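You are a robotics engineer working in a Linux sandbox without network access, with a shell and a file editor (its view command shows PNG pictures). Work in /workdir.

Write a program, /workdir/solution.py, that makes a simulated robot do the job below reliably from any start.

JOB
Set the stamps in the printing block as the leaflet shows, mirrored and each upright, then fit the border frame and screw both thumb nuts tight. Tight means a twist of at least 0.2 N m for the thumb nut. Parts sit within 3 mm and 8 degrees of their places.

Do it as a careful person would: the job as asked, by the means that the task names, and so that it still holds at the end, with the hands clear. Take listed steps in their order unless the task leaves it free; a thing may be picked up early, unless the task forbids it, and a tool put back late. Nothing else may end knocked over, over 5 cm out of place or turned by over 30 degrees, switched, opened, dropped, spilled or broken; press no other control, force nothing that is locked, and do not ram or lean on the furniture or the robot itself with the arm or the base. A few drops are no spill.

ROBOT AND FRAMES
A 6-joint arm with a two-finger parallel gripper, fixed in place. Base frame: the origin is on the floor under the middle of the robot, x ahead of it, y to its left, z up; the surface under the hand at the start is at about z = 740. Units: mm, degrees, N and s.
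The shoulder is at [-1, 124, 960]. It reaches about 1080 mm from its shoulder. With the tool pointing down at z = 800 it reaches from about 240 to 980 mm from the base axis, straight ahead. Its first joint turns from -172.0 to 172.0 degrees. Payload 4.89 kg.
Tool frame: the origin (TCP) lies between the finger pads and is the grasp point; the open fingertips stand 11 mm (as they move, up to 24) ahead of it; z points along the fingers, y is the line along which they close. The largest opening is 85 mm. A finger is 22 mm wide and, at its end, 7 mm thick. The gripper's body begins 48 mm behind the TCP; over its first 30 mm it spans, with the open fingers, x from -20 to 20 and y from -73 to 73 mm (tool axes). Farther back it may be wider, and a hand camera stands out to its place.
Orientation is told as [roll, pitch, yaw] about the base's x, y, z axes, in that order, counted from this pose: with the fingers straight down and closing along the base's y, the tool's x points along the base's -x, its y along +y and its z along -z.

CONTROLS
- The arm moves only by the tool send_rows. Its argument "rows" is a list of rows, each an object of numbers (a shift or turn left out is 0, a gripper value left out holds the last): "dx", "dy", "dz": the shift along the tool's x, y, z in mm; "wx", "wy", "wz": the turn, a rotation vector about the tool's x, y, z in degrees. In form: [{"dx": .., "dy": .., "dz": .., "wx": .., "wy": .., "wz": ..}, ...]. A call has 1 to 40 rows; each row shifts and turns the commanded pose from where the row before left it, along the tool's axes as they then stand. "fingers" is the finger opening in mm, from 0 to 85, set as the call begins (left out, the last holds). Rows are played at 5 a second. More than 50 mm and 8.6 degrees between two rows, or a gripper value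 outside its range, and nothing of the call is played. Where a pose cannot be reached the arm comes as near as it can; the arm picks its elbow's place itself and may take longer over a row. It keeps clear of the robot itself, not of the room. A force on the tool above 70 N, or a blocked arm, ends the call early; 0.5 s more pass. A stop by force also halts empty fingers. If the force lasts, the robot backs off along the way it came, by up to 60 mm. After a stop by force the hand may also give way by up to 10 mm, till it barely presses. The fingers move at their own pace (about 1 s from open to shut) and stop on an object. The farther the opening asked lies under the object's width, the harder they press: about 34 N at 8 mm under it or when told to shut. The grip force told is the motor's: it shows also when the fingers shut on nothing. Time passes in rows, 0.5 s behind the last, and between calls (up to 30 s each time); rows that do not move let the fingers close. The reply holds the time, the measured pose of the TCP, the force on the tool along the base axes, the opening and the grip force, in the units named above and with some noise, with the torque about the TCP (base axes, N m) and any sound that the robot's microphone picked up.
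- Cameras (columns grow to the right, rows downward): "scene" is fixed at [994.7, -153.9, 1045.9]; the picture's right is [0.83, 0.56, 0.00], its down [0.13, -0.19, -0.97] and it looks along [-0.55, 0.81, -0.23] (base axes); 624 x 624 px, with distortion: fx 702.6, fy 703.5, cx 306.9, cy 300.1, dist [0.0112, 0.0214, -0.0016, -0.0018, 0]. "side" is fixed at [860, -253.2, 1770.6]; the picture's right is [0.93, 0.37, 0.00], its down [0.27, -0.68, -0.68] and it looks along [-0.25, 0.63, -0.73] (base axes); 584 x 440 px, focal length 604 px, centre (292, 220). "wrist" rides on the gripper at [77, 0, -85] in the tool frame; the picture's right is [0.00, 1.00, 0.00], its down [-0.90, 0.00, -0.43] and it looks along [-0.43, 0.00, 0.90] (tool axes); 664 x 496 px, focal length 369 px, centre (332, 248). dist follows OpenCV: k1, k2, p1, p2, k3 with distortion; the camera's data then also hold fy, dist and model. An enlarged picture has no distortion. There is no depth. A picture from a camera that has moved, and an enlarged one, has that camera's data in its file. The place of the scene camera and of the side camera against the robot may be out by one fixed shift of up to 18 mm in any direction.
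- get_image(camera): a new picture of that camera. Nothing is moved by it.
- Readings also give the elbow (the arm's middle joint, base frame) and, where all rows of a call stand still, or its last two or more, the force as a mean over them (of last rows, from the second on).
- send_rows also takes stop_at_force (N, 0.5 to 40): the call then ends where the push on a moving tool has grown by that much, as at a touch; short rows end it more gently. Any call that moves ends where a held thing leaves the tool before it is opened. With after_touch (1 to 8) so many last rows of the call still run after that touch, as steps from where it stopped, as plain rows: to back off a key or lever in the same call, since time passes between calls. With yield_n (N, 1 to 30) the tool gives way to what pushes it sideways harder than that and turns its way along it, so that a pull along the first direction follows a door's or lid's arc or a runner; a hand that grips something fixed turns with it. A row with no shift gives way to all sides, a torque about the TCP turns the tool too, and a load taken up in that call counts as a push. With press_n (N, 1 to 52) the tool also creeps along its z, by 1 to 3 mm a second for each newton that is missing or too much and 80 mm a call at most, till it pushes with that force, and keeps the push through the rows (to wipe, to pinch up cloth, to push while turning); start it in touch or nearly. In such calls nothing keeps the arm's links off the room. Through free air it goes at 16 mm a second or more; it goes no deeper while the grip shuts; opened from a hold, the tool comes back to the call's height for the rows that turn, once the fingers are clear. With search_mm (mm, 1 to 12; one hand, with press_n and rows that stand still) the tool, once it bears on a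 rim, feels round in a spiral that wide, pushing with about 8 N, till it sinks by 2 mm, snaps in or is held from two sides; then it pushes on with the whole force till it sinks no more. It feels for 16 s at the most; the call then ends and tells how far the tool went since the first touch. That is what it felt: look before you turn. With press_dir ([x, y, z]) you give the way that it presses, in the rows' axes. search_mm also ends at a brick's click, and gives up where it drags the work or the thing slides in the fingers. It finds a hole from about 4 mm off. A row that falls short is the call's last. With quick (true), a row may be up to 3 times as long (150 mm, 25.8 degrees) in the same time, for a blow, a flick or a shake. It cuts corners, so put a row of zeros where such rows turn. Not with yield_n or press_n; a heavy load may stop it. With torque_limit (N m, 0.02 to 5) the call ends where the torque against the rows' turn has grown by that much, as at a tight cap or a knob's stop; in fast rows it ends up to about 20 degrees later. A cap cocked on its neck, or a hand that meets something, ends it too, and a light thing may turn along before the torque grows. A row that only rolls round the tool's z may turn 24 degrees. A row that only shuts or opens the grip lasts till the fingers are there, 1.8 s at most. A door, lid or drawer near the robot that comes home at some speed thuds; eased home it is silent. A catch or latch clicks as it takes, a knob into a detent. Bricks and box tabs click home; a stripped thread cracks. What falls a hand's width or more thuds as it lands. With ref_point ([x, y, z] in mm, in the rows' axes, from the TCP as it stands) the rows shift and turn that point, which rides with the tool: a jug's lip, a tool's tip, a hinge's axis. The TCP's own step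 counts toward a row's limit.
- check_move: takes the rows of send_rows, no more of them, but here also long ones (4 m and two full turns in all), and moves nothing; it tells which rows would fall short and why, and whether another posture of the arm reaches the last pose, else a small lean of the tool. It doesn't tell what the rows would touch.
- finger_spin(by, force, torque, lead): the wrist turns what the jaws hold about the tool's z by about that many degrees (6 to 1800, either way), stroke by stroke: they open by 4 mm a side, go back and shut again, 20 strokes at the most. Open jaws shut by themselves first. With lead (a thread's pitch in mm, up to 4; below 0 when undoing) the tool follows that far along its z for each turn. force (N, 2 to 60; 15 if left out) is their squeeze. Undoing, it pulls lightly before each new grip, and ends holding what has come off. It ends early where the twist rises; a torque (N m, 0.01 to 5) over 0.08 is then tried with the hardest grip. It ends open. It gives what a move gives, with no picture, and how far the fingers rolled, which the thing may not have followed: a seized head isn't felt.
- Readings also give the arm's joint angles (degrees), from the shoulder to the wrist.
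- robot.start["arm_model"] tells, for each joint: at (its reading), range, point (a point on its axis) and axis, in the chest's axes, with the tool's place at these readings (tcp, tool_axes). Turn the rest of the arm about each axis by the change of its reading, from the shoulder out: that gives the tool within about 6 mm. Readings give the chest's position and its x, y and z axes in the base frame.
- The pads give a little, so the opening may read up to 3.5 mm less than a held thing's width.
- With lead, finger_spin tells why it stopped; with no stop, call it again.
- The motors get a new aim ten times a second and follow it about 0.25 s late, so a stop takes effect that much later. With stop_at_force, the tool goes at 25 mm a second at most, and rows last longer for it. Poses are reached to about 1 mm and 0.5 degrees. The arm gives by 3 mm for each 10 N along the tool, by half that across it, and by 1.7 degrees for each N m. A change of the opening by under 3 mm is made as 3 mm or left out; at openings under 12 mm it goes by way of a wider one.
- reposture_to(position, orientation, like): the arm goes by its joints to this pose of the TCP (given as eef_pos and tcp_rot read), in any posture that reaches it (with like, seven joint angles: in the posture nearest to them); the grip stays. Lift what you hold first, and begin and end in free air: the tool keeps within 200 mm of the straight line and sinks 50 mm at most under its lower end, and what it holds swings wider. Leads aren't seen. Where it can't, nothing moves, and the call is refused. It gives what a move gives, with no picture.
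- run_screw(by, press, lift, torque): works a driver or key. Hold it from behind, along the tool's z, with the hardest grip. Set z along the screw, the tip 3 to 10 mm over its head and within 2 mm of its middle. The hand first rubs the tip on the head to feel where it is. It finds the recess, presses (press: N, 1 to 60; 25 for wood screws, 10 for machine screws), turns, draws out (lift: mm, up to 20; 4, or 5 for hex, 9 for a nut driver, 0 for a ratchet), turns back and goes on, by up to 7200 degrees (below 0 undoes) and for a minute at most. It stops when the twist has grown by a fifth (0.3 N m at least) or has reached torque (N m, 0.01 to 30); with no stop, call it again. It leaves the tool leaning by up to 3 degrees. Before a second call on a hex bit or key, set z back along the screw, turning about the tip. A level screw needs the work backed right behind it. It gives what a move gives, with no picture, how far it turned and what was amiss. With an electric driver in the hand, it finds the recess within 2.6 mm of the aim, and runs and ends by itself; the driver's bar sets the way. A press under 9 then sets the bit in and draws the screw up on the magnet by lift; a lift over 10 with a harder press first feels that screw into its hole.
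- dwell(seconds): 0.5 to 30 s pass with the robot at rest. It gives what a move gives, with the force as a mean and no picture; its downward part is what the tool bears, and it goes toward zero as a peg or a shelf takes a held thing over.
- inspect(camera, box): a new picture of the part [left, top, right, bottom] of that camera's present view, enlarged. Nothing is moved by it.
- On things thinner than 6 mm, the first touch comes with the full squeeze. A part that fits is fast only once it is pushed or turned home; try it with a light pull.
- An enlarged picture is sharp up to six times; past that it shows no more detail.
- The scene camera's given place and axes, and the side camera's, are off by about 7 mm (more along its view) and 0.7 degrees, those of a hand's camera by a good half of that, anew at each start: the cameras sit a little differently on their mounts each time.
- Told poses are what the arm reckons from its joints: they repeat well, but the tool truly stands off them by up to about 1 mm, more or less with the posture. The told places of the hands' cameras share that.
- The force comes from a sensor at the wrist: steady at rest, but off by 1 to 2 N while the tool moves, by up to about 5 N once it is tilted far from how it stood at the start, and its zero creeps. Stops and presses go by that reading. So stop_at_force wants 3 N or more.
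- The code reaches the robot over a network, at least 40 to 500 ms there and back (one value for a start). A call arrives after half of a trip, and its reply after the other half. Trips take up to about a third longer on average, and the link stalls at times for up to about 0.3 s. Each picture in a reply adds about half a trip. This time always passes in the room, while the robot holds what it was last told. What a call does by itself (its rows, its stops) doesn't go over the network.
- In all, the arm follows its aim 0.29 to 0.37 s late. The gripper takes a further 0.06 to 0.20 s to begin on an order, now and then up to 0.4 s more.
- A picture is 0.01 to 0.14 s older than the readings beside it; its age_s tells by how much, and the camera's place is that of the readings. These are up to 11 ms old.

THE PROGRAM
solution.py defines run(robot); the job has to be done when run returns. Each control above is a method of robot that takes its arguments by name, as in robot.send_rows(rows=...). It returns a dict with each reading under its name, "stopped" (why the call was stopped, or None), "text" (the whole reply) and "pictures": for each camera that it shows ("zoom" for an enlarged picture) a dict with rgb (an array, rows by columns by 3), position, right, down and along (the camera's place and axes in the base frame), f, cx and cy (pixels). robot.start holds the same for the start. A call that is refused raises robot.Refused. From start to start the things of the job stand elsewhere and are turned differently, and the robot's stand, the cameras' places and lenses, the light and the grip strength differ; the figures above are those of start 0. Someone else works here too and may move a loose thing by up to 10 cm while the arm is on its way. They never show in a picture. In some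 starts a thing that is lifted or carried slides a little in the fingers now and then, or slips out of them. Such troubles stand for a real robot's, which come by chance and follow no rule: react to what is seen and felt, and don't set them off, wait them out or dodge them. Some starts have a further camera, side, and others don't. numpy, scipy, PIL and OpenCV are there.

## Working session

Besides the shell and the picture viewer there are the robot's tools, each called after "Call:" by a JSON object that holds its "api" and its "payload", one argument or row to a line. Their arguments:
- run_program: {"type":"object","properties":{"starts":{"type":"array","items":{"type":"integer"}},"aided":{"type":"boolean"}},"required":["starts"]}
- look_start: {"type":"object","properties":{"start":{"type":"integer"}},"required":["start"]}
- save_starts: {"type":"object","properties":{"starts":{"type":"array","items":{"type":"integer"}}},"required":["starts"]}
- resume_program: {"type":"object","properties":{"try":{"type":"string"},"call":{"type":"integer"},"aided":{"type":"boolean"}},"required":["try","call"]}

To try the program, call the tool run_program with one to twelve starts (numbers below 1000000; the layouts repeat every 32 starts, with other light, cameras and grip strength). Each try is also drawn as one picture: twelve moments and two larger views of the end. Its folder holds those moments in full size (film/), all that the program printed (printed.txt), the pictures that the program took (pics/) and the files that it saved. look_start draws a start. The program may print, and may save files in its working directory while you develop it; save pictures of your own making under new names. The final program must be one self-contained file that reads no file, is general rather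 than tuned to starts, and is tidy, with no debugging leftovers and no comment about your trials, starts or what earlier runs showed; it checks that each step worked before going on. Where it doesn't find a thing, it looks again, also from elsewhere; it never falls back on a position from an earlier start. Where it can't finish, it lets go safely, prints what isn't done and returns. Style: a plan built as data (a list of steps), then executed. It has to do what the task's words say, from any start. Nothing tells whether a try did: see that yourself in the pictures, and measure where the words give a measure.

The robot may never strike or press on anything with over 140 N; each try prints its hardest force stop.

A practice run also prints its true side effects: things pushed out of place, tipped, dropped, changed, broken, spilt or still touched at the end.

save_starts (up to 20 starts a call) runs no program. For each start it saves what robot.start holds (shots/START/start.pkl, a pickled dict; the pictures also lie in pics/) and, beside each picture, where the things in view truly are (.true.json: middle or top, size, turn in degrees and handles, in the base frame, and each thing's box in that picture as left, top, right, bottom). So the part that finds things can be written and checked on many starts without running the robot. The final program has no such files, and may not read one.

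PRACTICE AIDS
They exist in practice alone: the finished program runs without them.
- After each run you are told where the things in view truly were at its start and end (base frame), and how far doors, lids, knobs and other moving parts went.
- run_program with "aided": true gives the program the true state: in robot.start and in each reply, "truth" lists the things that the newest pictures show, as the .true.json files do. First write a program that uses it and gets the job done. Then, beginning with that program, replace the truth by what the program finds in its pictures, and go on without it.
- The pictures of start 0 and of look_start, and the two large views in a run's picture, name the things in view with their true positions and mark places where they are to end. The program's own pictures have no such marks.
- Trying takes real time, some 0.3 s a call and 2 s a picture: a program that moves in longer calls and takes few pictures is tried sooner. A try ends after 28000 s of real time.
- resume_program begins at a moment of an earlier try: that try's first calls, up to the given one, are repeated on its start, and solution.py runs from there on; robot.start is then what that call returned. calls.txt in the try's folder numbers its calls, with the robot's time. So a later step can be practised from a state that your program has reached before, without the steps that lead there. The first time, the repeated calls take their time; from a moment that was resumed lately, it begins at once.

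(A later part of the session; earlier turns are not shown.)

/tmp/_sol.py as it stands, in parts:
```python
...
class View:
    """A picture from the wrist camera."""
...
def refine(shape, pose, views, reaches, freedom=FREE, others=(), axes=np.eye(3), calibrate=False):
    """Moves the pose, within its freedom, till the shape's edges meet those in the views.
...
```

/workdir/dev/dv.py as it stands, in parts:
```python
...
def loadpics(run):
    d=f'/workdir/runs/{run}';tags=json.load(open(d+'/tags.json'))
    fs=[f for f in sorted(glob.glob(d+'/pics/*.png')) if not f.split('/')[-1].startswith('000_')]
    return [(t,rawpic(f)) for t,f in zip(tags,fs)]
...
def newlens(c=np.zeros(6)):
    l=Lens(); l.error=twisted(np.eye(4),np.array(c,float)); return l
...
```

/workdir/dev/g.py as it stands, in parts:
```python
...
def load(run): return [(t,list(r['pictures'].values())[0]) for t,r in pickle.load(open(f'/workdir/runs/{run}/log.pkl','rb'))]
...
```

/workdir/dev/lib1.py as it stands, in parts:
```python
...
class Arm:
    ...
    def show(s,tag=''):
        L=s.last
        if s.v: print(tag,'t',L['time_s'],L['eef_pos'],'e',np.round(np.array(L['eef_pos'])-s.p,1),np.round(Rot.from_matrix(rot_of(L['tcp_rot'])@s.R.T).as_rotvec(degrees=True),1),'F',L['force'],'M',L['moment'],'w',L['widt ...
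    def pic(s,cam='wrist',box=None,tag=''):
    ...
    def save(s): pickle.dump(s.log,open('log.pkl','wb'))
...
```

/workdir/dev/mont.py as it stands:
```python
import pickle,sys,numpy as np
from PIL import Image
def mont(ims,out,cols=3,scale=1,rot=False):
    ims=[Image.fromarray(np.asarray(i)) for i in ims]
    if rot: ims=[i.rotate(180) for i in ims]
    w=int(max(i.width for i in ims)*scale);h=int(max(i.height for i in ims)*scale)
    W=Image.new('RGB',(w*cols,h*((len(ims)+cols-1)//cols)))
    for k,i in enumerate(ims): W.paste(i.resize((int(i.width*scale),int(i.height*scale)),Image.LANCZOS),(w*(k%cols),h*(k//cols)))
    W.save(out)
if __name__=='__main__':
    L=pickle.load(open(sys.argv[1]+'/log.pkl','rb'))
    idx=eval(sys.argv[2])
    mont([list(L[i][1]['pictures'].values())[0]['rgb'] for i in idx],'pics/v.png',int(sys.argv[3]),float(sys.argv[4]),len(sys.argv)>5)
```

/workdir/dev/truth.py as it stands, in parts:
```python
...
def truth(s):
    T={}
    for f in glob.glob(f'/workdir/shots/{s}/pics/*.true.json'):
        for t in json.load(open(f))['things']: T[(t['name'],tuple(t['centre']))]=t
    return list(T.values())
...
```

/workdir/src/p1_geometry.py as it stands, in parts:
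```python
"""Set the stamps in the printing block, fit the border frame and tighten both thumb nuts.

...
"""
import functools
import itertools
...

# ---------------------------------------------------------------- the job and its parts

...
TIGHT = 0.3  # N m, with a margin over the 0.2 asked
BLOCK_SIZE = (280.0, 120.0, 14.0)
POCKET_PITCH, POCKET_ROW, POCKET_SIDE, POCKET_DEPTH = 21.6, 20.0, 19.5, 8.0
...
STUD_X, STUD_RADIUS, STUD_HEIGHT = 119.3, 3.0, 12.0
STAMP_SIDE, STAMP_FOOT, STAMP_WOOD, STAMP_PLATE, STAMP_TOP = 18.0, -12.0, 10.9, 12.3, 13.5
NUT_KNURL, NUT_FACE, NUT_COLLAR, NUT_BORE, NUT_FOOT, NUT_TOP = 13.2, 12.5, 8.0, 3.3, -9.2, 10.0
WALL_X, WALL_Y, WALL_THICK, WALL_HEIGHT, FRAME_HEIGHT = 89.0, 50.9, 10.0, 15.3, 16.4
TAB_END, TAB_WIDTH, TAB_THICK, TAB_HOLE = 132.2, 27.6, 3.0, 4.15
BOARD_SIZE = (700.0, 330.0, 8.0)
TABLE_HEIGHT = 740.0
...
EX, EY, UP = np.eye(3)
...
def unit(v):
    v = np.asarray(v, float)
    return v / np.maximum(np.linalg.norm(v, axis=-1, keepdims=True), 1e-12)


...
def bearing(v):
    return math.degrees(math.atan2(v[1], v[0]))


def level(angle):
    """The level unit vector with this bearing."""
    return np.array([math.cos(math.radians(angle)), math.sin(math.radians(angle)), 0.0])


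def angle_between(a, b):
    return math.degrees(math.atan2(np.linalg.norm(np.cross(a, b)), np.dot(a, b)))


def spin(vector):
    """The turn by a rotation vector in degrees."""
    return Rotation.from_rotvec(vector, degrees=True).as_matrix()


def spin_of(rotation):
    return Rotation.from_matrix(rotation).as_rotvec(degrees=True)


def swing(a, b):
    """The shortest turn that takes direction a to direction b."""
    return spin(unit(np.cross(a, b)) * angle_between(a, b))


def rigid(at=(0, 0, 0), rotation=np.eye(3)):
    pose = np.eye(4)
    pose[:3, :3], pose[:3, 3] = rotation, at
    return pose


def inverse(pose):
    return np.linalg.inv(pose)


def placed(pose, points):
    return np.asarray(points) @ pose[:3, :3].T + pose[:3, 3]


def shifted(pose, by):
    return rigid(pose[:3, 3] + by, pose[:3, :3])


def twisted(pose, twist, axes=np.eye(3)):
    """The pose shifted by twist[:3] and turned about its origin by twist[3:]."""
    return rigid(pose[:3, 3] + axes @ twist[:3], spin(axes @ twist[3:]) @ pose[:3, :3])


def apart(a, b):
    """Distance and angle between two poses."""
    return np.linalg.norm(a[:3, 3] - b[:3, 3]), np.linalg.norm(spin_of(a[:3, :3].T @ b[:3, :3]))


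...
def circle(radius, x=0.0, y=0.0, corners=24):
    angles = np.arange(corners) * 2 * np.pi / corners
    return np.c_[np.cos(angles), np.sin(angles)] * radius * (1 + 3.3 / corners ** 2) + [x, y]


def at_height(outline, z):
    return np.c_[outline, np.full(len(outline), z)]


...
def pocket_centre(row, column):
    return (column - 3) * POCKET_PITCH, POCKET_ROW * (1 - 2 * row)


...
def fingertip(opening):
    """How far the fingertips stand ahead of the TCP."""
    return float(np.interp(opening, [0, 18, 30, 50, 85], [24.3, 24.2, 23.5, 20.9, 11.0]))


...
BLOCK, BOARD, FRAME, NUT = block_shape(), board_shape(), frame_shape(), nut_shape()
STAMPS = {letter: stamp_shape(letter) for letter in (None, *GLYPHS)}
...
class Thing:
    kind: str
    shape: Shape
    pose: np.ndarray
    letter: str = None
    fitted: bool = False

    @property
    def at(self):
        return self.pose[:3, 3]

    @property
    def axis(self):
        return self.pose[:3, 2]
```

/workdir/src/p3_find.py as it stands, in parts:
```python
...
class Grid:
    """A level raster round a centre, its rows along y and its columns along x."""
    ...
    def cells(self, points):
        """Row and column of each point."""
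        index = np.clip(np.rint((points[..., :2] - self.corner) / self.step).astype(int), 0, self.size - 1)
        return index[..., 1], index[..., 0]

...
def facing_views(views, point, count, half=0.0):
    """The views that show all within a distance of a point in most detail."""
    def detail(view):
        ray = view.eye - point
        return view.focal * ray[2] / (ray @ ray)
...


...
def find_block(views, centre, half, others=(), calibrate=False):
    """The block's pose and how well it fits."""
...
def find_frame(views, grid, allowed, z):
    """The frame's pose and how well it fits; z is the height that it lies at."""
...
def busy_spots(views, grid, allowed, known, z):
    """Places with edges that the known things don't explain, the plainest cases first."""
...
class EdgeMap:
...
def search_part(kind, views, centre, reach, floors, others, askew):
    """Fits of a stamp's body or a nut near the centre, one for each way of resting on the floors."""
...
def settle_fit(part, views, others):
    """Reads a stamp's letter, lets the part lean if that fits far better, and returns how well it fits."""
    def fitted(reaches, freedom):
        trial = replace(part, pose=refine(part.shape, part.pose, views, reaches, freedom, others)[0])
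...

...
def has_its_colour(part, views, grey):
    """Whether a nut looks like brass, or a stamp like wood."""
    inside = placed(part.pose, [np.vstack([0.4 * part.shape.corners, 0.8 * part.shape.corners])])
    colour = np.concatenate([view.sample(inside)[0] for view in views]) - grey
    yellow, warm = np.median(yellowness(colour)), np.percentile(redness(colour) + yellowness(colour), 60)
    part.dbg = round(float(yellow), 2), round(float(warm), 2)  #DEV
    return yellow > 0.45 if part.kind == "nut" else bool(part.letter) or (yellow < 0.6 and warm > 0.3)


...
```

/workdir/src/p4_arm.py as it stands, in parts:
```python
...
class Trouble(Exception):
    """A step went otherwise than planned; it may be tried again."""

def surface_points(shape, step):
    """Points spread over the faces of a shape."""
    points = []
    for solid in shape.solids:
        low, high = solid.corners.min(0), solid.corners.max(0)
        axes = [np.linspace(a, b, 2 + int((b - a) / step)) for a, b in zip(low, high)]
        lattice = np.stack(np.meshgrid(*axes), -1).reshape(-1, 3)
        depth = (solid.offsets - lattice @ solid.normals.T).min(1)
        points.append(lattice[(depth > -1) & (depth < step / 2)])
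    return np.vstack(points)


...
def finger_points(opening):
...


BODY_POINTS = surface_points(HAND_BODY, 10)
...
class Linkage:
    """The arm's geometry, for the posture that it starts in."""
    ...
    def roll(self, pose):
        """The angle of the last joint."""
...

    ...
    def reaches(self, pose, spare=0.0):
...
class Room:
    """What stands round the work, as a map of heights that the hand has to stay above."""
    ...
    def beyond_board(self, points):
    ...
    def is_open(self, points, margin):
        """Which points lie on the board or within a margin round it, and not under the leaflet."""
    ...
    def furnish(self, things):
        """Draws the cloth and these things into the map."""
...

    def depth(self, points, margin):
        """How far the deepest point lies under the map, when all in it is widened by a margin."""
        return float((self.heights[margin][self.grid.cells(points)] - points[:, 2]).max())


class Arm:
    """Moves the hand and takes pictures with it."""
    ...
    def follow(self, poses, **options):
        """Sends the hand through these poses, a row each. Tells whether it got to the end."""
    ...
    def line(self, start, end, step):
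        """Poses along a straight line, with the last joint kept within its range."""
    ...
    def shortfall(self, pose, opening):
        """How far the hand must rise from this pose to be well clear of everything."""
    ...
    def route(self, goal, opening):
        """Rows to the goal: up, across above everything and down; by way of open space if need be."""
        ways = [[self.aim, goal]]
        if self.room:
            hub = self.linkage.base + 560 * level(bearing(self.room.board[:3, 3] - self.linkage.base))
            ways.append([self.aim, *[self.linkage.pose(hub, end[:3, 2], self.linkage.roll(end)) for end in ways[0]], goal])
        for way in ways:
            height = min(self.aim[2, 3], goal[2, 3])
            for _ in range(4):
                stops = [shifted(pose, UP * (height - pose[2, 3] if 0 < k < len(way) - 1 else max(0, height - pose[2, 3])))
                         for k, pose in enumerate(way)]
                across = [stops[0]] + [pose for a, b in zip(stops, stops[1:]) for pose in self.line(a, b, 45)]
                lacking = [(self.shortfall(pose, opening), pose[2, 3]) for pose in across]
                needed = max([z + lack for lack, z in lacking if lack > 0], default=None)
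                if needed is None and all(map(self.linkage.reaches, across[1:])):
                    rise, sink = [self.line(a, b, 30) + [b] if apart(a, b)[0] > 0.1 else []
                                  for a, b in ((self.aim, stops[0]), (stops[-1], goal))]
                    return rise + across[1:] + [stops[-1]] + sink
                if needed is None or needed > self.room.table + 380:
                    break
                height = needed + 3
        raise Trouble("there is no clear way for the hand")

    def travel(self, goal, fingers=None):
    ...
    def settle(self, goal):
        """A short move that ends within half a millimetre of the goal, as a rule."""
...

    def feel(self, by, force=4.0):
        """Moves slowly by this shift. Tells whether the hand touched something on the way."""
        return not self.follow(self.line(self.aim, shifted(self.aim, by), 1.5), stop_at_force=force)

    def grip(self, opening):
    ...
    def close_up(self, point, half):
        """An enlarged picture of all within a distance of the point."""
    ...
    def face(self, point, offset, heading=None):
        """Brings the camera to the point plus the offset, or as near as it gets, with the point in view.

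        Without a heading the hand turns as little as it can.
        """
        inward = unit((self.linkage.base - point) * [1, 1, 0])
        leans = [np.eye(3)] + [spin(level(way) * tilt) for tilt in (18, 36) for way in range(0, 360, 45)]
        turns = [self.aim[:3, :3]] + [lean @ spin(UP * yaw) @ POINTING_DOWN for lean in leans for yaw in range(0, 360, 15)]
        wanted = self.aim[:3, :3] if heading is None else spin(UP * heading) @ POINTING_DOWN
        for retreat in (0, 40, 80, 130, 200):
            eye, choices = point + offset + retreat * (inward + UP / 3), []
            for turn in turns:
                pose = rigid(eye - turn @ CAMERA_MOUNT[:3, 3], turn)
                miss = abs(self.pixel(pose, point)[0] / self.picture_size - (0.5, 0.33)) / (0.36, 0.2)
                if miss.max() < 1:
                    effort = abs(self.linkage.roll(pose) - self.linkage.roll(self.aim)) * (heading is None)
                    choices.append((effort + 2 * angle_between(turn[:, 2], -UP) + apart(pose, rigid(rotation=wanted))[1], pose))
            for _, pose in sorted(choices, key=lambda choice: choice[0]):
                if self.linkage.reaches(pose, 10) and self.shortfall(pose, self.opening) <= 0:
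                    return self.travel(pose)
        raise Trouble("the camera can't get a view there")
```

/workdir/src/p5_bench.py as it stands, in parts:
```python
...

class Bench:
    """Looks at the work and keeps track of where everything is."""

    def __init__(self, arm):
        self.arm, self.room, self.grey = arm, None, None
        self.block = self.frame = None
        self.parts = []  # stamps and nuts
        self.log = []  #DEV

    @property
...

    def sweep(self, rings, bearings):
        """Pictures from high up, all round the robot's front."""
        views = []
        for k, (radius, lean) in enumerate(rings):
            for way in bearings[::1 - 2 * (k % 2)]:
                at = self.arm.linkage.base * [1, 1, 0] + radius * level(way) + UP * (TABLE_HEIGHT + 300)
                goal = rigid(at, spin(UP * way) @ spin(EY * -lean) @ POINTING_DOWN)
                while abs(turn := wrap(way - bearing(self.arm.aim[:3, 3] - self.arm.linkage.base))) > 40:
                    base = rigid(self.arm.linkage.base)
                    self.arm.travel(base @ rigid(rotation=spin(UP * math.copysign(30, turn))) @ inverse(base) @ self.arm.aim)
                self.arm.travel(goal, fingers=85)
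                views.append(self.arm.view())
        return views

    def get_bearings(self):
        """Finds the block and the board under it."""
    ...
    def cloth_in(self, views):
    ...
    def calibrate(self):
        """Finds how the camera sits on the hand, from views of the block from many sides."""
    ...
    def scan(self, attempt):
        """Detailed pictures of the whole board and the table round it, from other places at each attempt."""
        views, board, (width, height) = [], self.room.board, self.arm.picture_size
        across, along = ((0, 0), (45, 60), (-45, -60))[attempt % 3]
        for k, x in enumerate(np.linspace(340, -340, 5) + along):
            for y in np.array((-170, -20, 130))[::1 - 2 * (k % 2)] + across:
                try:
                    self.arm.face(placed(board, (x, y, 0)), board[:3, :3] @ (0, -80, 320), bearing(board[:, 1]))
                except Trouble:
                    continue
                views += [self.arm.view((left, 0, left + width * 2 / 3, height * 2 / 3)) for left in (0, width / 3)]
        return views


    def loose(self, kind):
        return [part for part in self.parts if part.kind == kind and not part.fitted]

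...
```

```bash
cd /workdir && python3 - <<'EOF'
import re
def sub(f,a,b,n=1):
    s=open(f).read(); assert s.count(a)>=1,(f,a); open(f,'w').write(s.replace(a,b,n))
sub('src/p1_geometry.py','    fitted: bool = False\n','    step: "Step" = None  # the step that fitted it; a loose thing has none\n')
sub('src/p1_geometry.py','BOARD_SIZE = (700','SYMMETRY = {"O": 180, "I": 180, "*": 90, "frame": 180, "nut": 15}  # turns that change nothing\nBOARD_SIZE = (700')
sub('src/p4_arm.py','''    def feel(self, by, force=4.0):
        """Moves slowly by this shift. Tells whether the hand touched something on the way."""
        return not self.follow(self.line(self.aim, shifted(self.aim, by), 1.5), stop_at_force=force)
''','''    def feel(self, by, step=1.2, force=4.0):
        """Moves slowly by this shift. Tells whether the hand touched something on the way."""
        return not self.follow(self.line(self.aim, shifted(self.aim, by), step), stop_at_force=force)

    def back_off(self, by):
        """Moves out into free air by this shift."""
        start = shifted(self.aim, unit(by) * min(12.0, np.linalg.norm(by) / 2))
        self.follow(self.line(self.aim, start, 3) + self.line(start, shifted(self.aim, by), 10))
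        self.aim = self.pose

    def as_read(self, pose, view):
        """A tool pose worked out from the latest view, in terms of the arm's own readings."""
        return self.pose @ inverse(view.tool) @ pose
''')
sub('src/p4_arm.py','''    def depth(self, points, margin):''','''    def free_spots(self, base, near, count=8):
        """Flat places within easy reach to set a part down on, the roomiest near this point first."""
        points = self.grid.points(0)
        floor, beyond = self.floor(points), self.beyond_board(points)
        space = cv2.distanceTransform((self.heights[0] < floor + 1).astype(np.uint8), cv2.DIST_L2, 5)
        points[..., 2] = floor
        points, beyond, space = points[::10, ::10], beyond[::10, ::10], space[::10, ::10]
        radius = np.linalg.norm((points - base)[..., :2], axis=2)
        costs = (np.maximum(65 - space, 0) / 2 + np.maximum(abs(radius - 620) - 140, 0) / 10
                 + np.linalg.norm(points - near, axis=2) / 60)
        costs[(abs(beyond) < 28) | (beyond > 75) | (space < 30)] = np.inf
        spots = []
        while len(spots) < count and np.isfinite(costs.min()):
            cell = np.unravel_index(costs.argmin(), costs.shape)
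            spots.append((costs[cell], points[cell]))
            costs[np.linalg.norm(points - points[cell], axis=2) < 45] = np.inf
        return spots

    def depth(self, points, margin):''')
s=open('src/p5_bench.py').read()
i=s.index('\n    def loose(self, kind):')
s=s[:i]+'''    def loose(self, kind=None):
        return [part for part in self.parts if kind in (None, part.kind) and not part.step]

    def missing(self):
        """The kinds of parts of which some aren't accounted for."""
        counts = {"stamp": len("".join(LEAFLET)), "nut": 2}
        return [kind for kind in counts if sum(part.kind == kind for part in self.parts) < counts[kind]]

    def over_block(self, points, margin=0.0):
        local = placed(inverse(self.block.pose), points)
        return (abs(local[..., :2]) < np.array(BLOCK_SIZE[:2]) / 2 + margin).all(-1)

    def floors(self, point):
        """The heights that a part near this point may rest at."""
        around = point + at_height(circle(20, corners=8), 0)
        heights, on_block = set(self.room.floor(around).round(1)), self.over_block(around)
        if on_block.any():
            top = placed(self.block.pose, placed(inverse(self.block.pose), point) * [1, 1, 0])[2]
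            heights = {top, top - POCKET_DEPTH} if on_block.all() else heights | {top}
        return sorted(heights)

    def identify(self, kinds, views, point, reach, askew, others):
        """The stamp or nut that fits best near the point, if any does, and how well."""
        best = None, 0.0
        for kind in kinds:
            for part in search_part(kind, views, point, reach, self.floors(point), others, askew):
                share = settle_fit(part, views, others)
                clear = all(np.linalg.norm(part.at - other.at) > 16 for other in others if other in self.parts)
                if share > best[1] and clear and has_its_colour(part, views, self.grey):
                    best = part, share
        return best

    def close_views(self, point, offsets, half):
        views = []
        for offset in offsets:
            try:
                self.arm.face(point, offset)
            except NoView:
                continue
            views.append(self.arm.close_up(point, half))
        if not views:
            raise Trouble("the camera can't get a view there")
        return views

    def study(self, part):
        """Looks closely at a stamp or nut from several sides. Tells whether it is really there."""
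        out, others = bearing(part.at - self.arm.linkage.base), self.others(part)
        sides = [100 * level(out + 110), 20 * level(out + 180), 100 * level(out + 250)]
        if abs(part.axis[2]) < 0.7:
            sides = [130 * level(bearing(part.axis)), sides[1], -130 * level(bearing(part.axis))]
        views = self.close_views(part.at, [side + 165 * UP for side in sides], 32)
        best = replace(part)
        best_share = settle_fit(best, views, others)
        for askew in (False, True):
            if best_share < CERTAIN:
                found, share = self.identify([part.kind], views, part.at, 14, askew, others)
                best, best_share = (found, share) if share > best_share else (best, best_share)
        note("study", part.kind, part.letter, "->", best.letter, best_share, best.at, angle_between(best.axis, UP), np.linalg.norm(best.at - part.at))  #DEV
        part.pose, part.shape, part.letter = best.pose, best.shape, best.letter
        return best_share > LIKELY

    def pick_out_parts(self, views):
        """Goes through the places that look busy, ever more thoroughly, till all parts are found."""
        board = Thing("board", BOARD, self.room.board)
        grid, ruled_out = Grid(board.at, 540, 1.0), []
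        within = self.room.is_open(grid.points(0), 170)
        cloth = self.room.cloth[self.room.grid.cells(grid.points(0))]
        bare = within & ~ndimage.binary_dilation(cloth, iterations=4)
        rim = within & ~ndimage.binary_erosion(cloth, iterations=25)
        for allowed, whole, count, askew in ((bare, True, 26, False), (bare, True, 12, False), (bare, True, 4, True),
                                             (rim, False, 50, False), (rim, True, 8, True)):
            known = self.things + [board] if whole else self.parts + [board]
            for spot in busy_spots(views, grid, allowed, known, self.room.table + 17)[:count] if self.missing() else ():
                near = facing_views(views, spot, 5, 16)
                if not self.missing() or len(near) < 2 or is_among(spot, self.parts, 17):
                    continue
                part, share = self.identify(self.missing(), near, spot, 18, askew, self.things)
                if share > POSSIBLE: note("spot", part.kind, part.letter, share, part.at, angle_between(part.axis, UP))  #DEV
                if share > POSSIBLE and not is_among(part.at, ruled_out, 8):
                    (self.parts if share > SURE or self.study(part) else ruled_out).append(part)

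    def refit_block(self, views, others=()):
        """Follows a small move of the block and of what is fitted to it. Tells whether it was seen."""
        others = [*self.others(self.block), *others]
        pose, share = refine(BLOCK, self.block.pose, views, (5, 3, 2, 1.2, 0.8), (3, 3, 1, 1, 1, 2), others)
        note("block", share, tw(inverse(self.block.pose) @ pose))  #DEV
        if share > 0.4:
            self.move_block(pose)
        return share > 0.4

    def move_block(self, pose):
        move = pose @ inverse(self.block.pose)
        for thing in self.things:
            if thing.step or thing is self.block:
                thing.pose = move @ thing.pose

    def sits_right(self, part, views):
        """Whether a fitted part shows at its place on the block."""
        freedom = (2, 2, 0.3 if len(views) < 3 else 2, 1, 1, 4)
        pose, share = refine(part.shape, part.pose, views, (3, 2, 1.5, 1), freedom, self.others(part), self.block.pose[:3, :3])
        distance, angle = apart(pose, part.pose)
        note("sits", part.kind, part.letter, share, tw(inverse(part.pose) @ pose))  #DEV
        return share > 0.45 and distance < 2.3 and (angle < 7 or part.kind == "nut")

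    def locate_frame(self, views):
        grid = Grid(self.room.board[:3, 3], 480, 2.0)
        allowed, self.frame = self.room.is_open(grid.points(0), 110), None
        for z in (self.room.board[2, 3], self.block.at[2], self.block.at[2] + STUD_HEIGHT):
            pose, share = find_frame(views, grid, allowed, z)
            note("frame", share, tw(pose))  #DEV
            if share > 0.45:
                self.frame = Thing("frame", FRAME, pose)
                return

    def study_frame(self):
        """Looks closely at the loose frame. Tells whether it is really there."""
        out, frame = bearing(self.frame.at - self.arm.linkage.base), self.frame
        offsets = [aside * level(out + side) + 200 * UP for side, aside in ((110, 120), (180, 40), (250, 120))]
        views = self.close_views(frame.at, offsets, 110)
        frame.pose, share = refine(FRAME, frame.pose, views, (6, 4, 3, 2, 1.2), (6, 6, 3, 3, 3, 4), self.others(frame))
        note("study frame", share, tw(frame.pose))  #DEV
        return share > 0.45

    def take_stock(self):
        """Looks over the whole board, keeps what is still where it was, and searches for the rest."""
        for _ in range(2):
            views = self.scan(self.scans)
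            self.scans += 1
            self.room.cloth = self.cloth_in(self.overview + views)
            if not self.refit_block(facing_views(views, self.block.at, 6)):
                pose, share = find_block(views, self.block.at, 330)
                if share < 0.25:
                    raise Trouble("the block isn't to be seen")
                self.move_block(pose)
            if not (self.frame and self.frame.step and self.sits_right(self.frame, facing_views(views, self.frame.at, 6))):
                self.locate_frame(views)
            for part in list(self.parts):
                near = facing_views(views, part.at, 5, 16)
                if not (near and (self.sits_right(part, near) if part.step else settle_fit(part, near, self.others(part)) > SURE)):
                    self.parts.remove(part)
            self.room.furnish(self.things)
            self.pick_out_parts(views)
            self.room.furnish(self.things)
            if self.frame and not self.missing():
                return

'''
s=s.replace('''        self.log = []  #DEV
''','''        self.overview, self.scans = [], 0
''').replace('''                except Trouble:
                    continue
                views +=''','''                except NoView:
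                    continue
                views +=''').replace('''class Bench:''','''POSSIBLE, LIKELY, SURE, CERTAIN = 0.5, 0.62, 0.68, 0.8  # how well a part's shape fits its pictures


def is_among(point, things, distance):
    return any(np.linalg.norm((thing.at - point)[:2]) < distance for thing in things)


class Bench:''')
open('src/p5_bench.py','w').write(s)
sub('src/p4_arm.py','''def surface_points''','''class NoView(Trouble):
    """The camera can't be brought to a place."""


def surface_points''')
sub('src/p4_arm.py','''                    return self.travel(pose)
        raise Trouble("the camera can't get a view there")''','''                    with contextlib.suppress(NoWay):
                        return self.travel(pose)
        raise NoWay("the camera can't get a view there")''')
for f in ('src/p4_arm.py','src/p5_bench.py'):
    s=open(f).read().replace('NoView','NoWay').replace("The camera can't be brought to a place.","The hand can't be brought to a place; it hasn't moved.").replace('raise Trouble("there is no clear way','raise NoWay("there is no clear way'); open(f,'w').write(s)
sub('src/p1_geometry.py','import functools','import contextlib\nimport functools')
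sub('src/p3_find.py','''    part.dbg = round(float(yellow), 2), round(float(warm), 2)  #DEV\n''','')
sub('src/p1_geometry.py','# ---------------------------------------------------------------- the job and its parts','''import time as _time  #DEV
_state = {"arm": None, "calls": 0}  #DEV
def tw(T): return np.r_[T[:3, 3], spin_of(T[:3, :3])]  #DEV
def note(*a):  #DEV
    f = lambda x: np.array2string(np.asarray(x), precision=1, suppress_small=True, max_line_width=200) if isinstance(x, np.ndarray) else f"{x:.2f}" if isinstance(x, float) else str(x)  #DEV
    t = _state["arm"].reading["time_s"] if _state["arm"] else 0  #DEV
    with open("log.txt", "a") as o: o.write(f"{t:.0f}s #{_state['calls']} " + " ".join(map(f, a)) + "\\n")  #DEV
# ---------------------------------------------------------------- the job and its parts''')
EOF
cat > src/p6_grasp.py <<'EOF'
# ---------------------------------------------------------------- choosing grasps

HOVER = 50.0  # the hand looks from this far above a grasp, and sinks from there
GRIP_WIDTH = {"stamp": STAMP_SIDE, "nut": 2 * NUT_KNURL, "frame": WALL_THICK}
GRIP_PATCH = {"stamp": (0.0, 7.0, 9.0), "nut": (NUT_TOP / 2, 2.5, 3.5)}  # height, half width, half height


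@dataclass
class Grasp:
    tool: np.ndarray  # in the part's frame
    opening: float
    cost: float


def tool_at(part, tips, closing, ahead):
    """The tool's pose with the middle of the fingertips at a point, all in the part's frame."""
    axes = np.array([np.cross(closing, ahead), closing, ahead]).T
    return rigid(tips - ahead * fingertip(GRIP_WIDTH[part.kind]), axes)


def closing_lines(part):
    """The roughly level directions, in the part's frame, along which the fingers can close on it."""
    up = part.pose[2, :3]
    first, step = (bearing(up) + 90, 30) if part.kind == "nut" else (0, 90)
    lines = [level(first + angle) for angle in range(0, 360, step)]
    least = min(abs(line @ up) for line in lines)
    return [line for line in lines if abs(line @ up) < least + 0.35]


def straight_grasps(part):
    """The grasps along the part's axis, by which it can be fitted."""
    opening = GRIP_WIDTH[part.kind] + 10
    if part.kind == "frame":
        return [Grasp(tool_at(part, np.array([x, y, 5.0]), closing, -UP), opening, abs(x) / 5)
                for x in (0, -25, 25, -50, 50) for y in (-WALL_Y, WALL_Y) for closing in (EY, -EY)]
    return [Grasp(tool_at(part, UP * (part.kind == "nut"), closing, -UP), opening, 0.0) for closing in closing_lines(part)]


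def slanted_grasps(part, turns=range(-180, 180, 10), depths=(4, 2, 0, -2, -4), asides=(0, -4, 4, -8, 8)):
    """Grasps on a stamp or nut, turned from the straight ones about the line of closing."""
    (height, half_width, half_height), up = GRIP_PATCH[part.kind], part.pose[2, :3]
    patch = np.array(list(itertools.product(np.linspace(-1, 1, 7), repeat=2))) * (half_width, half_height)
    for closing, turn in itertools.product(closing_lines(part), turns):
        ahead = spin(closing * turn) @ -UP
        across, tilt = np.cross(closing, ahead), angle_between(ahead, -up)
        points = patch @ [np.cross(closing, UP), UP]
        for depth, aside in itertools.product(depths, asides) if tilt < 58 else ():
            cover = np.mean((points @ ahead < depth) & (abs(points @ across - aside) < 11))
            tool = tool_at(part, UP * height + depth * ahead + aside * across, closing, ahead)
            cost = 20 * (1 - cover) + tilt / 10 + abs(aside) / 4 + 30 * abs(closing @ up)
            for gap, dearer in ((10, 0), (6, 5)) if cover > 0.28 else ():
                yield Grasp(tool, GRIP_WIDTH[part.kind] + gap + 2 * (part.kind == "nut"), cost + dearer)


class Planner:
    """Works out how to take a part, and where to set it down if it has to be turned or freed first."""

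    def __init__(self, arm):
        self.arm = arm
        self.failures = []  # tool poses at which a grasp went wrong

    def crowding(self, tool, opening):
        """What it costs to have the hand at this pose: nothing where there is room to spare."""
        linkage, room = self.arm.linkage, self.arm.room
        if not (linkage.reaches(tool, 4) and linkage.reaches(shifted(tool, UP * HOVER), 4)):
            return np.inf
        if room.depth(np.vstack([placed(tool, BODY_POINTS), linkage.points(tool)]), 10) > -4:
            return np.inf
        fingers = placed(tool, finger_points(round(opening)))
        repeats = sum(distance < 12 and angle < 18 for distance, angle in (apart(tool, other) for other in self.failures))
        return (8 * max(0.0, room.depth(fingers, 0) + 2.5) + 2 * np.clip(room.depth(fingers, 2) + 1, 0, 6)
                + np.clip(room.depth(fingers, 4) + 1, 0, 6) + 25 * repeats)

    def seat_cost(self, part, tool, block):
        """What it costs to fit the part with the tool at this pose in the block's frame."""
        cost = self.crowding(block @ tool, GRIP_WIDTH[part.kind] + 4)
        if part.kind == "nut":  # leave the last joint room for the first turn
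            return cost + abs(self.arm.linkage.roll(block @ tool) + 150) / 5
        if part.kind == "stamp":  # the fingers close across the row, the camera is over its empty end
            return np.inf if abs(tool[1, 1]) < 0.9 else cost + 5 * (tool[0, 0] < 0)
        return cost

    def fitting(self, part, seat, block):
        """A grasp by which the part can be fitted as it lies, and its pose on the block; or None."""
        seats = [seat @ rigid(rotation=spin(UP * angle)) for angle in range(0, 360, SYMMETRY.get(part.letter or part.kind, 360))]
        choices = []
        for grasp in straight_grasps(part) if part.axis[2] > 0.85 else ():
            cost = grasp.cost + self.crowding(part.pose @ grasp.tool, grasp.opening)
            if cost < (80 if part.kind == "frame" else 15):
                choices += [(cost + self.seat_cost(part, pose @ grasp.tool, block), grasp, pose) for pose in seats]
        cost, *choice = min(choices, key=lambda choice: choice[0], default=[np.inf])
        return choice if np.isfinite(cost) else None

    def next_cost(self, part):
        """What it would cost to take the part on from where it is to be set down."""
        if part.axis[2] > 0.7:
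            grasps = [grasp for grasp in straight_grasps(part) if part.kind == "nut" or abs(grasp.tool[1, 1]) > 0.9]
            grasps = grasps[:3] if part.kind == "nut" else grasps
            return max(self.crowding(part.pose @ grasp.tool, grasp.opening) for grasp in grasps)
        grasps = slanted_grasps(part, (-40, 40), (-2,), (0,))
        return min((self.crowding(part.pose @ grasp.tool, grasp.opening) for grasp in grasps), default=np.inf)

    def resting_place(self, part, grasp, down, spots, limit):
        """The cheapest pose under a limit to set the part down in, with this side of it down."""
        rest = swing(down, -UP) if down[2] < 0.9 else spin(EX * 180)
        lift, best = (part.shape.corners @ down).max(), (limit, None)
        for points, clearance in ((finger_points(round(grasp.opening)), 2), (BODY_POINTS, 4)):
            if (placed(grasp.tool, points) @ down).max() > lift - clearance:
                return best
        before = self.arm.linkage.roll(part.pose @ grasp.tool)
        for spot_cost, spot in spots:
            for yaw in range(0, 360, 30) if spot_cost < best[0] - 2 else ():
                pose = rigid(spot + UP * lift, spin(UP * yaw) @ rest)
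                cost = spot_cost + abs(self.arm.linkage.roll(pose @ grasp.tool) - before) / 60
                if cost < best[0]:
                    cost += self.crowding(pose @ grasp.tool, GRIP_WIDTH[part.kind] + 8)
                if cost < best[0]:
                    cost += min(30, self.next_cost(replace(part, pose=pose)))
                if cost < best[0]:
                    best = cost, pose
        return best

    def shifting(self, part):
        """A grasp and a pose in a free place, as near to upright as one move can bring the part."""
        spots = self.arm.room.free_spots(self.arm.linkage.base, part.at)
        spots, options = [(cost - spots[0][0], spot) for cost, spot in spots], []
        for grasp in slanted_grasps(part):
            side = np.cross(grasp.tool[:3, 1], UP)
            for down, dearer in ((-UP, 0), (side, 45), (-side, 45), (UP, 100)):
                tilt = angle_between(grasp.tool[:3, 2], down)
                options += [(grasp.cost + dearer + tilt / 10, grasp, down)] if tilt < 58 else []
        best = 250.0, None, None
        for cost, grasp, down in sorted(options, key=lambda option: option[0]):
            if cost > best[0] - 2:
                break
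            cost += self.crowding(part.pose @ grasp.tool, grasp.opening)
            if cost < best[0] - 2:
                more, pose = self.resting_place(part, grasp, down, spots, best[0] - cost)
                best = best if pose is None else (cost + more, grasp, pose)
        if best[1] is None:
            raise Trouble(f"there is no room to take the {part.kind}")
        note("shift", part.kind, part.letter, best[0], "tilt", angle_between((part.pose @ best[1].tool)[:3, 2], -UP), angle_between((best[2] @ best[1].tool)[:3, 2], -UP), "to", best[2][:3, 3], angle_between(best[2][:3, 2], UP), "open", best[1].opening)  #DEV
        return best[1:]

EOF
cat > src/p7_work.py <<'EOF'
# ---------------------------------------------------------------- handling the parts

class Worker:
    """Does the steps of the plan; each of them checks its result and raises Trouble if it isn't right."""

    def __init__(self, robot):
        self.robot, self.arm = robot, Arm(robot)
        self.bench, self.planner = Bench(self.arm), Planner(self.arm)
        self.held = self.hold = None  # the part in the hand, and its pose in the tool frame
        self.origin = None  # where the tool took it
        self.finished = set()

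    def is_done(self, step):
        return step in self.finished if step.seat is None else any(thing.step is step for thing in self.bench.things)

    # ---- taking and letting go

    def pick(self, part, grasp):
        arm, bench, width = self.arm, self.bench, GRIP_WIDTH[part.kind]
        goal = part.pose @ grasp.tool
        way = HOVER * unit(UP - goal[:3, 1] * goal[2, 1])
        arm.travel(shifted(goal, way), fingers=grasp.opening)
        view = arm.close_up(part.at, part.shape.radius + 10)
        pose, share = refine(part.shape, part.pose, [view], (3, 2, 1.5, 1), (2, 2, 0.2, 0.2, 0.2, 3), bench.others(part))
        note("hover", part.kind, part.letter, share, pose[:3, 3] - part.at, apart(pose, part.pose)[1])  #DEV
        self.planner.failures.append(goal)
        if share < 0.45:
            raise Trouble(f"the {part.kind} is no longer where it was")
        goal = arm.as_read(pose @ grasp.tool, view)
        arm.settle(shifted(goal, way))
        if arm.feel(-way, step=2.5):
            note("blocked", arm.pose[:3, 3] - goal[:3, 3], arm.reading["force"])  #DEV
            if np.linalg.norm(arm.pose[:3, 3] - goal[:3, 3]) > 3:
                arm.back_off(way)
                raise Trouble(f"the fingers met something on their way to the {part.kind}")
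            arm.back_off(way / HOVER * 3)
        else:
            arm.settle(goal)
        self.origin, self.hold = arm.pose, inverse(arm.pose) @ goal @ inverse(grasp.tool)
        arm.grip(0)
        note("grip", arm.opening, arm.reading["grip_force"], arm.reading["force"], tw(inverse(goal) @ arm.pose))  #DEV
        if abs(arm.opening - width) > 2.5:
            self.release(grasp.opening, way)
            raise Trouble(f"the fingers didn't close properly on the {part.kind}")
        self.planner.failures.pop()
        self.held, arm.load = part, placed(self.hold, surface_points(part.shape, 5))
        bench.forget(part)
        arm.back_off(way * 0.7)
        self.check_grip()

    def still_holds(self):
        return self.held is not None and self.arm.opening > GRIP_WIDTH[self.held.kind] - 3.5

    def check_grip(self):
        if not self.still_holds():
            raise Trouble(f"the {self.held.kind} slipped out of the fingers")

    def look_at_hold(self):
        """Measures how the part lies in the fingers, and returns the view."""
        self.check_grip()
        arm, part = self.arm, self.held
        view = arm.close_up(placed(arm.pose, self.hold[:3, 3]), part.shape.radius + 8)
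        axes, expected = view.tool[:3, :3], view.tool @ self.hold
        pose, share = refine(part.shape, expected, [view], (3, 2, 1.5, 1, 1), (3, 0.5, 1, 1, 5, 1), axes=axes)
        if share < 0.6:
            guesses = [twisted(expected, np.array([x, 0, z, 0, pitch, 0]), axes)
                       for x in (-4, 0, 4) for z in (-3, 0, 4, 8) for pitch in (-14, 0, 14)]
            fits = [refine(part.shape, guess, [view], (4, 3, 2, 1.5, 1, 1), (4, 0.5, 4, 1, 10, 1), axes=axes) for guess in guesses]
            pose, share = max([(pose, share + 0.05), *fits], key=lambda fit: fit[1])
        note("hold", part.kind, part.letter, share, axes.T @ (pose - expected)[:3, 3], axes.T @ spin_of(pose[:3, :3] @ expected[:3, :3].T), arm.opening)  #DEV
        if share < 0.4:
            raise Trouble(f"the {part.kind} doesn't lie in the fingers as it should")
        part.pose, self.hold = pose, inverse(view.tool) @ pose
        return view

    def release(self, opening, way):
        self.arm.grip(opening)
        self.held, self.arm.load = None, np.zeros((0, 3))
        self.arm.back_off(way)

    def lower(self, goal):
        """Brings the tool down on a pose till what it holds touches. Returns by how much it fell short."""
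        self.arm.travel(shifted(goal, UP * 35))
        if not self.arm.feel(UP * -29, step=2.5):
            self.arm.feel(UP * -11)
        self.check_grip()
        note("lowered", self.arm.pose[:3, 3] - goal[:3, 3], self.arm.reading["force"], self.arm.reading["stopped"])  #DEV
        return self.arm.pose[2, 3] - goal[2, 3]

    def set_down(self, pose):
        arm, part = self.arm, self.held
        arm.travel(shifted(pose @ inverse(self.hold), UP * 35))
        self.look_at_hold()
        if self.lower(pose @ inverse(self.hold)) > 4:
            raise Trouble(f"something is in the way where the {part.kind} was to be set down")
        self.ease()
        self.release(GRIP_WIDTH[part.kind] + 8, UP * HOVER)
        part.pose = pose
        self.bench.remember(part)

    def ease(self):
        """Takes the push off what the hand has set down."""
        self.arm.follow([shifted(self.arm.aim, UP * 0.8)])

    def recover(self):
        """Puts back whatever is still in the hand, and gets the hand clear."""
        arm, part = self.arm, self.held
        if self.still_holds():
            with contextlib.suppress(Trouble):
                arm.back_off(UP * 30)
                self.lower(self.origin)
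        if part:
            self.release(GRIP_WIDTH[part.kind] + 8, UP * HOVER)
        elif arm.shortfall(arm.pose, arm.opening) > 0:
            arm.back_off(UP * HOVER)

    # ---- bringing a part to its place

    def candidate(self, step):
        """The part to deal with next: one that lies in the way on the block, or one that may suit the step."""
        bench = self.bench
        strays = [part for part in bench.loose() if bench.over_block(part.at, 5)]
        if step.kind == "frame":
            suitable = [bench.frame] if bench.frame else []
        else:
            suitable = [part for part in bench.loose(step.kind) if part.letter in (step.letter, None)]
        if not strays + suitable:
            raise Trouble(f"no {step.kind} for this step is to be seen")
        return min(strays or suitable, key=lambda part: (part.letter != step.letter, -round(part.axis[2], 1)))

    def fetch(self, step):
        """Takes the step's part, after turning it upright if need be. Returns its pose on the block."""
        bench = self.bench
        for _ in range(10):
            part = self.candidate(step)
            if not (bench.study_frame() if part.kind == "frame" else bench.study(part)):
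                bench.forget(part)
                raise Trouble(f"the {part.kind} is no longer where it was")
            if part is not self.candidate(step):
                continue
            bench.room.furnish(bench.others(part))
            suits = (part.kind, part.letter) == (step.kind, step.letter)
            if choice := suits and self.planner.fitting(part, step.seat, bench.block.pose):
                self.pick(part, choice[0])
                return choice[1]
            if part.kind == "frame":
                raise Trouble("there is no room to take the frame")
            grasp, pose = self.planner.shifting(part)
            self.pick(part, grasp)
            self.set_down(pose)
        raise Trouble(f"the {step.kind} can't be brought into a fit grasp")

    def tool_over(self, seat, gap):
        """The tool's pose with the held part so far above a pose on the block."""
        return self.bench.block.pose @ shifted(seat, UP * gap) @ inverse(self.hold)

    def line_up(self, seat, gap, aside=(0, 0, 0)):
        """Looks at the held part and the block together, and brings the part exactly over its seat."""
        view = self.look_at_hold()
        if not self.bench.refit_block([self.arm.view()], [self.held]):
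            raise Trouble("the block is no longer where it was")
        goal = self.arm.as_read(self.tool_over(shifted(seat, aside), gap), view)
        note("line up", gap, tw(inverse(self.arm.pose) @ goal))  #DEV
        self.arm.settle(goal)
        note("  settled", tw(inverse(self.arm.pose) @ goal))  #DEV

    def insert(self, seat, clear, entry, slack):
        """Lowers the held part into its seat.

        At a gap of clear it is above all on the block, at entry it begins to go in, and within slack it is in.
        """
        arm, block = self.arm, self.bench.block
        arm.travel(self.tool_over(seat, clear))
        self.line_up(seat, clear)
        for aside in ((0, 0, 0), (0, 0, 0), (0.9, 0, 0), (-0.9, 0, 0), (0, 0.9, 0), (0, -0.9, 0)):
            near = entry + 3
            if not arm.feel(block.axis * (near - clear), step=2.5):
                self.line_up(seat, near, aside)
                start = arm.pose[:3, 3]
                arm.feel(block.axis * -(near + 1), force=3.5)
                self.check_grip()
                gap = near + (arm.pose[:3, 3] - start) @ block.axis
                note("inserted", gap, arm.reading["force"], arm.reading["stopped"])  #DEV
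                if gap < slack:
                    return
            else: note("met", arm.reading["force"], arm.pose[:3, 3] - self.tool_over(seat, 0)[:3, 3])  #DEV
            arm.back_off(block.axis * ((self.tool_over(seat, clear) - arm.pose)[:3, 3] @ block.axis))
            self.line_up(seat, clear)
        raise Trouble(f"the {self.held.kind} doesn't go into its place")

    def confirm(self, part, step, seat, views):
        """Counts the part as fitted if the views show it at its place."""
        bench = self.bench
        part.pose, part.step = bench.block.pose @ seat, step
        bench.remember(part)
        if not (bench.refit_block(views[:1]) and bench.sits_right(part, views[1:] or views)):
            bench.forget(part)
            raise Trouble(f"the {part.kind} doesn't sit in its place")

    # ---- the steps

    def find_work(self, step):
        self.bench.get_bearings()
        self.bench.calibrate()
        self.bench.take_stock()

    def set_stamp(self, step):
        seat, arm = self.fetch(step), self.arm
        stamp = self.held
        self.insert(seat, clear=STAMP_TOP - STAMP_FOOT + 7, entry=POCKET_DEPTH, slack=3)
        self.release(STAMP_SIDE + 6, self.bench.block.axis * 45)
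        self.confirm(stamp, step, seat, [arm.view(), arm.close_up(placed(self.bench.block.pose, seat[:3, 3]), 25)])

    def fit_frame(self, step):
        seat, arm = self.fetch(step), self.arm
        frame = self.held
        self.insert(seat, clear=28, entry=STUD_HEIGHT, slack=3)
        self.release(WALL_THICK + 5, self.bench.block.axis * 45)
        self.confirm(frame, step, seat, self.views_of_block())

    def screw_nut(self, step):
        seat, arm, block = self.fetch(step), self.arm, self.bench.block
        nut, rest = self.held, STUD_HEIGHT - TAB_THICK
        self.insert(seat, clear=rest + 16, entry=rest, slack=rest + 1)
        self.start_thread(seat)
        self.tighten(seat)
        point, out = placed(block.pose, seat[:3, 3]), block.pose[:3, 0] * np.sign(seat[0, 3])
        offsets = [spin(UP * turn) @ out * 120 + 150 * UP for turn in (-80, 0, 80)]
        views = self.bench.close_views(point, offsets, 30)
        self.confirm(nut, step, seat, [arm.view(), *views])

    def start_thread(self, seat):
        """Gives the nut its first turn on the stud before the fingers let go of it."""
        arm = self.arm
        axis = rigid(placed(arm.pose, self.hold[:3, 3]), self.bench.block.pose[:3, :3])
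        angles = np.arange(8, min(320, 160 - arm.linkage.roll(arm.pose)), 8)
        arm.follow([axis @ rigid(UP * -angle / 360, spin(UP * -angle)) @ inverse(axis) @ arm.aim for angle in angles],
                   torque_limit=TIGHT)
        note("started", len(angles), arm.reading["stopped"], arm.reading["force"], arm.reading["moment"], arm.opening, arm.linkage.roll(arm.pose))  #DEV
        self.check_grip()
        arm.grip(2 * NUT_KNURL + 9)
        self.held, arm.load = None, np.zeros((0, 3))

    def tighten(self, seat):
        """Turns the nut on till it is tight, with the fingertips just above the frame."""
        arm, block = self.arm, self.bench.block
        tips = FRAME_HEIGHT + 1.5
        for _ in range(6):
            at = placed(block.pose, (*seat[:2, 3], tips + fingertip(2 * NUT_KNURL)))
            view = arm.view()
            self.bench.refit_block([view])
            at = placed(block.pose, (*seat[:2, 3], tips + fingertip(2 * NUT_KNURL)))
            arm.settle(arm.as_read(rigid(at, swing(view.tool[:3, 2], -block.axis) @ view.tool[:3, :3]), view))
            arm.reading = self.robot.finger_spin(by=900, force=20, torque=TIGHT, lead=0.2)
            arm.aim = arm.pose
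            note("spin", arm.reading["stopped"], arm.reading.get("fingers rolled"), arm.opening, arm.reading["moment"], arm.linkage.roll(arm.pose), arm.reading["text"][-300:])  #DEV
            if "torque asked" in (arm.reading["stopped"] or ""):
                return arm.back_off(block.axis * 45)
        raise Trouble("the nut doesn't get tight")

    def views_of_block(self):
        block, arm, views = self.bench.block, self.arm, []
        for x, y in ((0, -70), (-110, 0), (110, 0)):
            arm.face(block.at, block.pose[:3, :3] @ (x, y, 210))
            views += [arm.view()] * (not views) + [arm.close_up(block.at, 95)]
        return views

    def inspect(self, step):
        """Checks that all that has been fitted is still in its place."""
        bench, views = self.bench, self.views_of_block()
        if not bench.refit_block(views):
            raise Trouble("the block is no longer where it was")
        for part in [thing for thing in bench.things if thing.step]:
            if not bench.sits_right(part, views[1:]):
                raise Trouble(f"a {part.kind} doesn't sit in its place")

    def withdraw(self):
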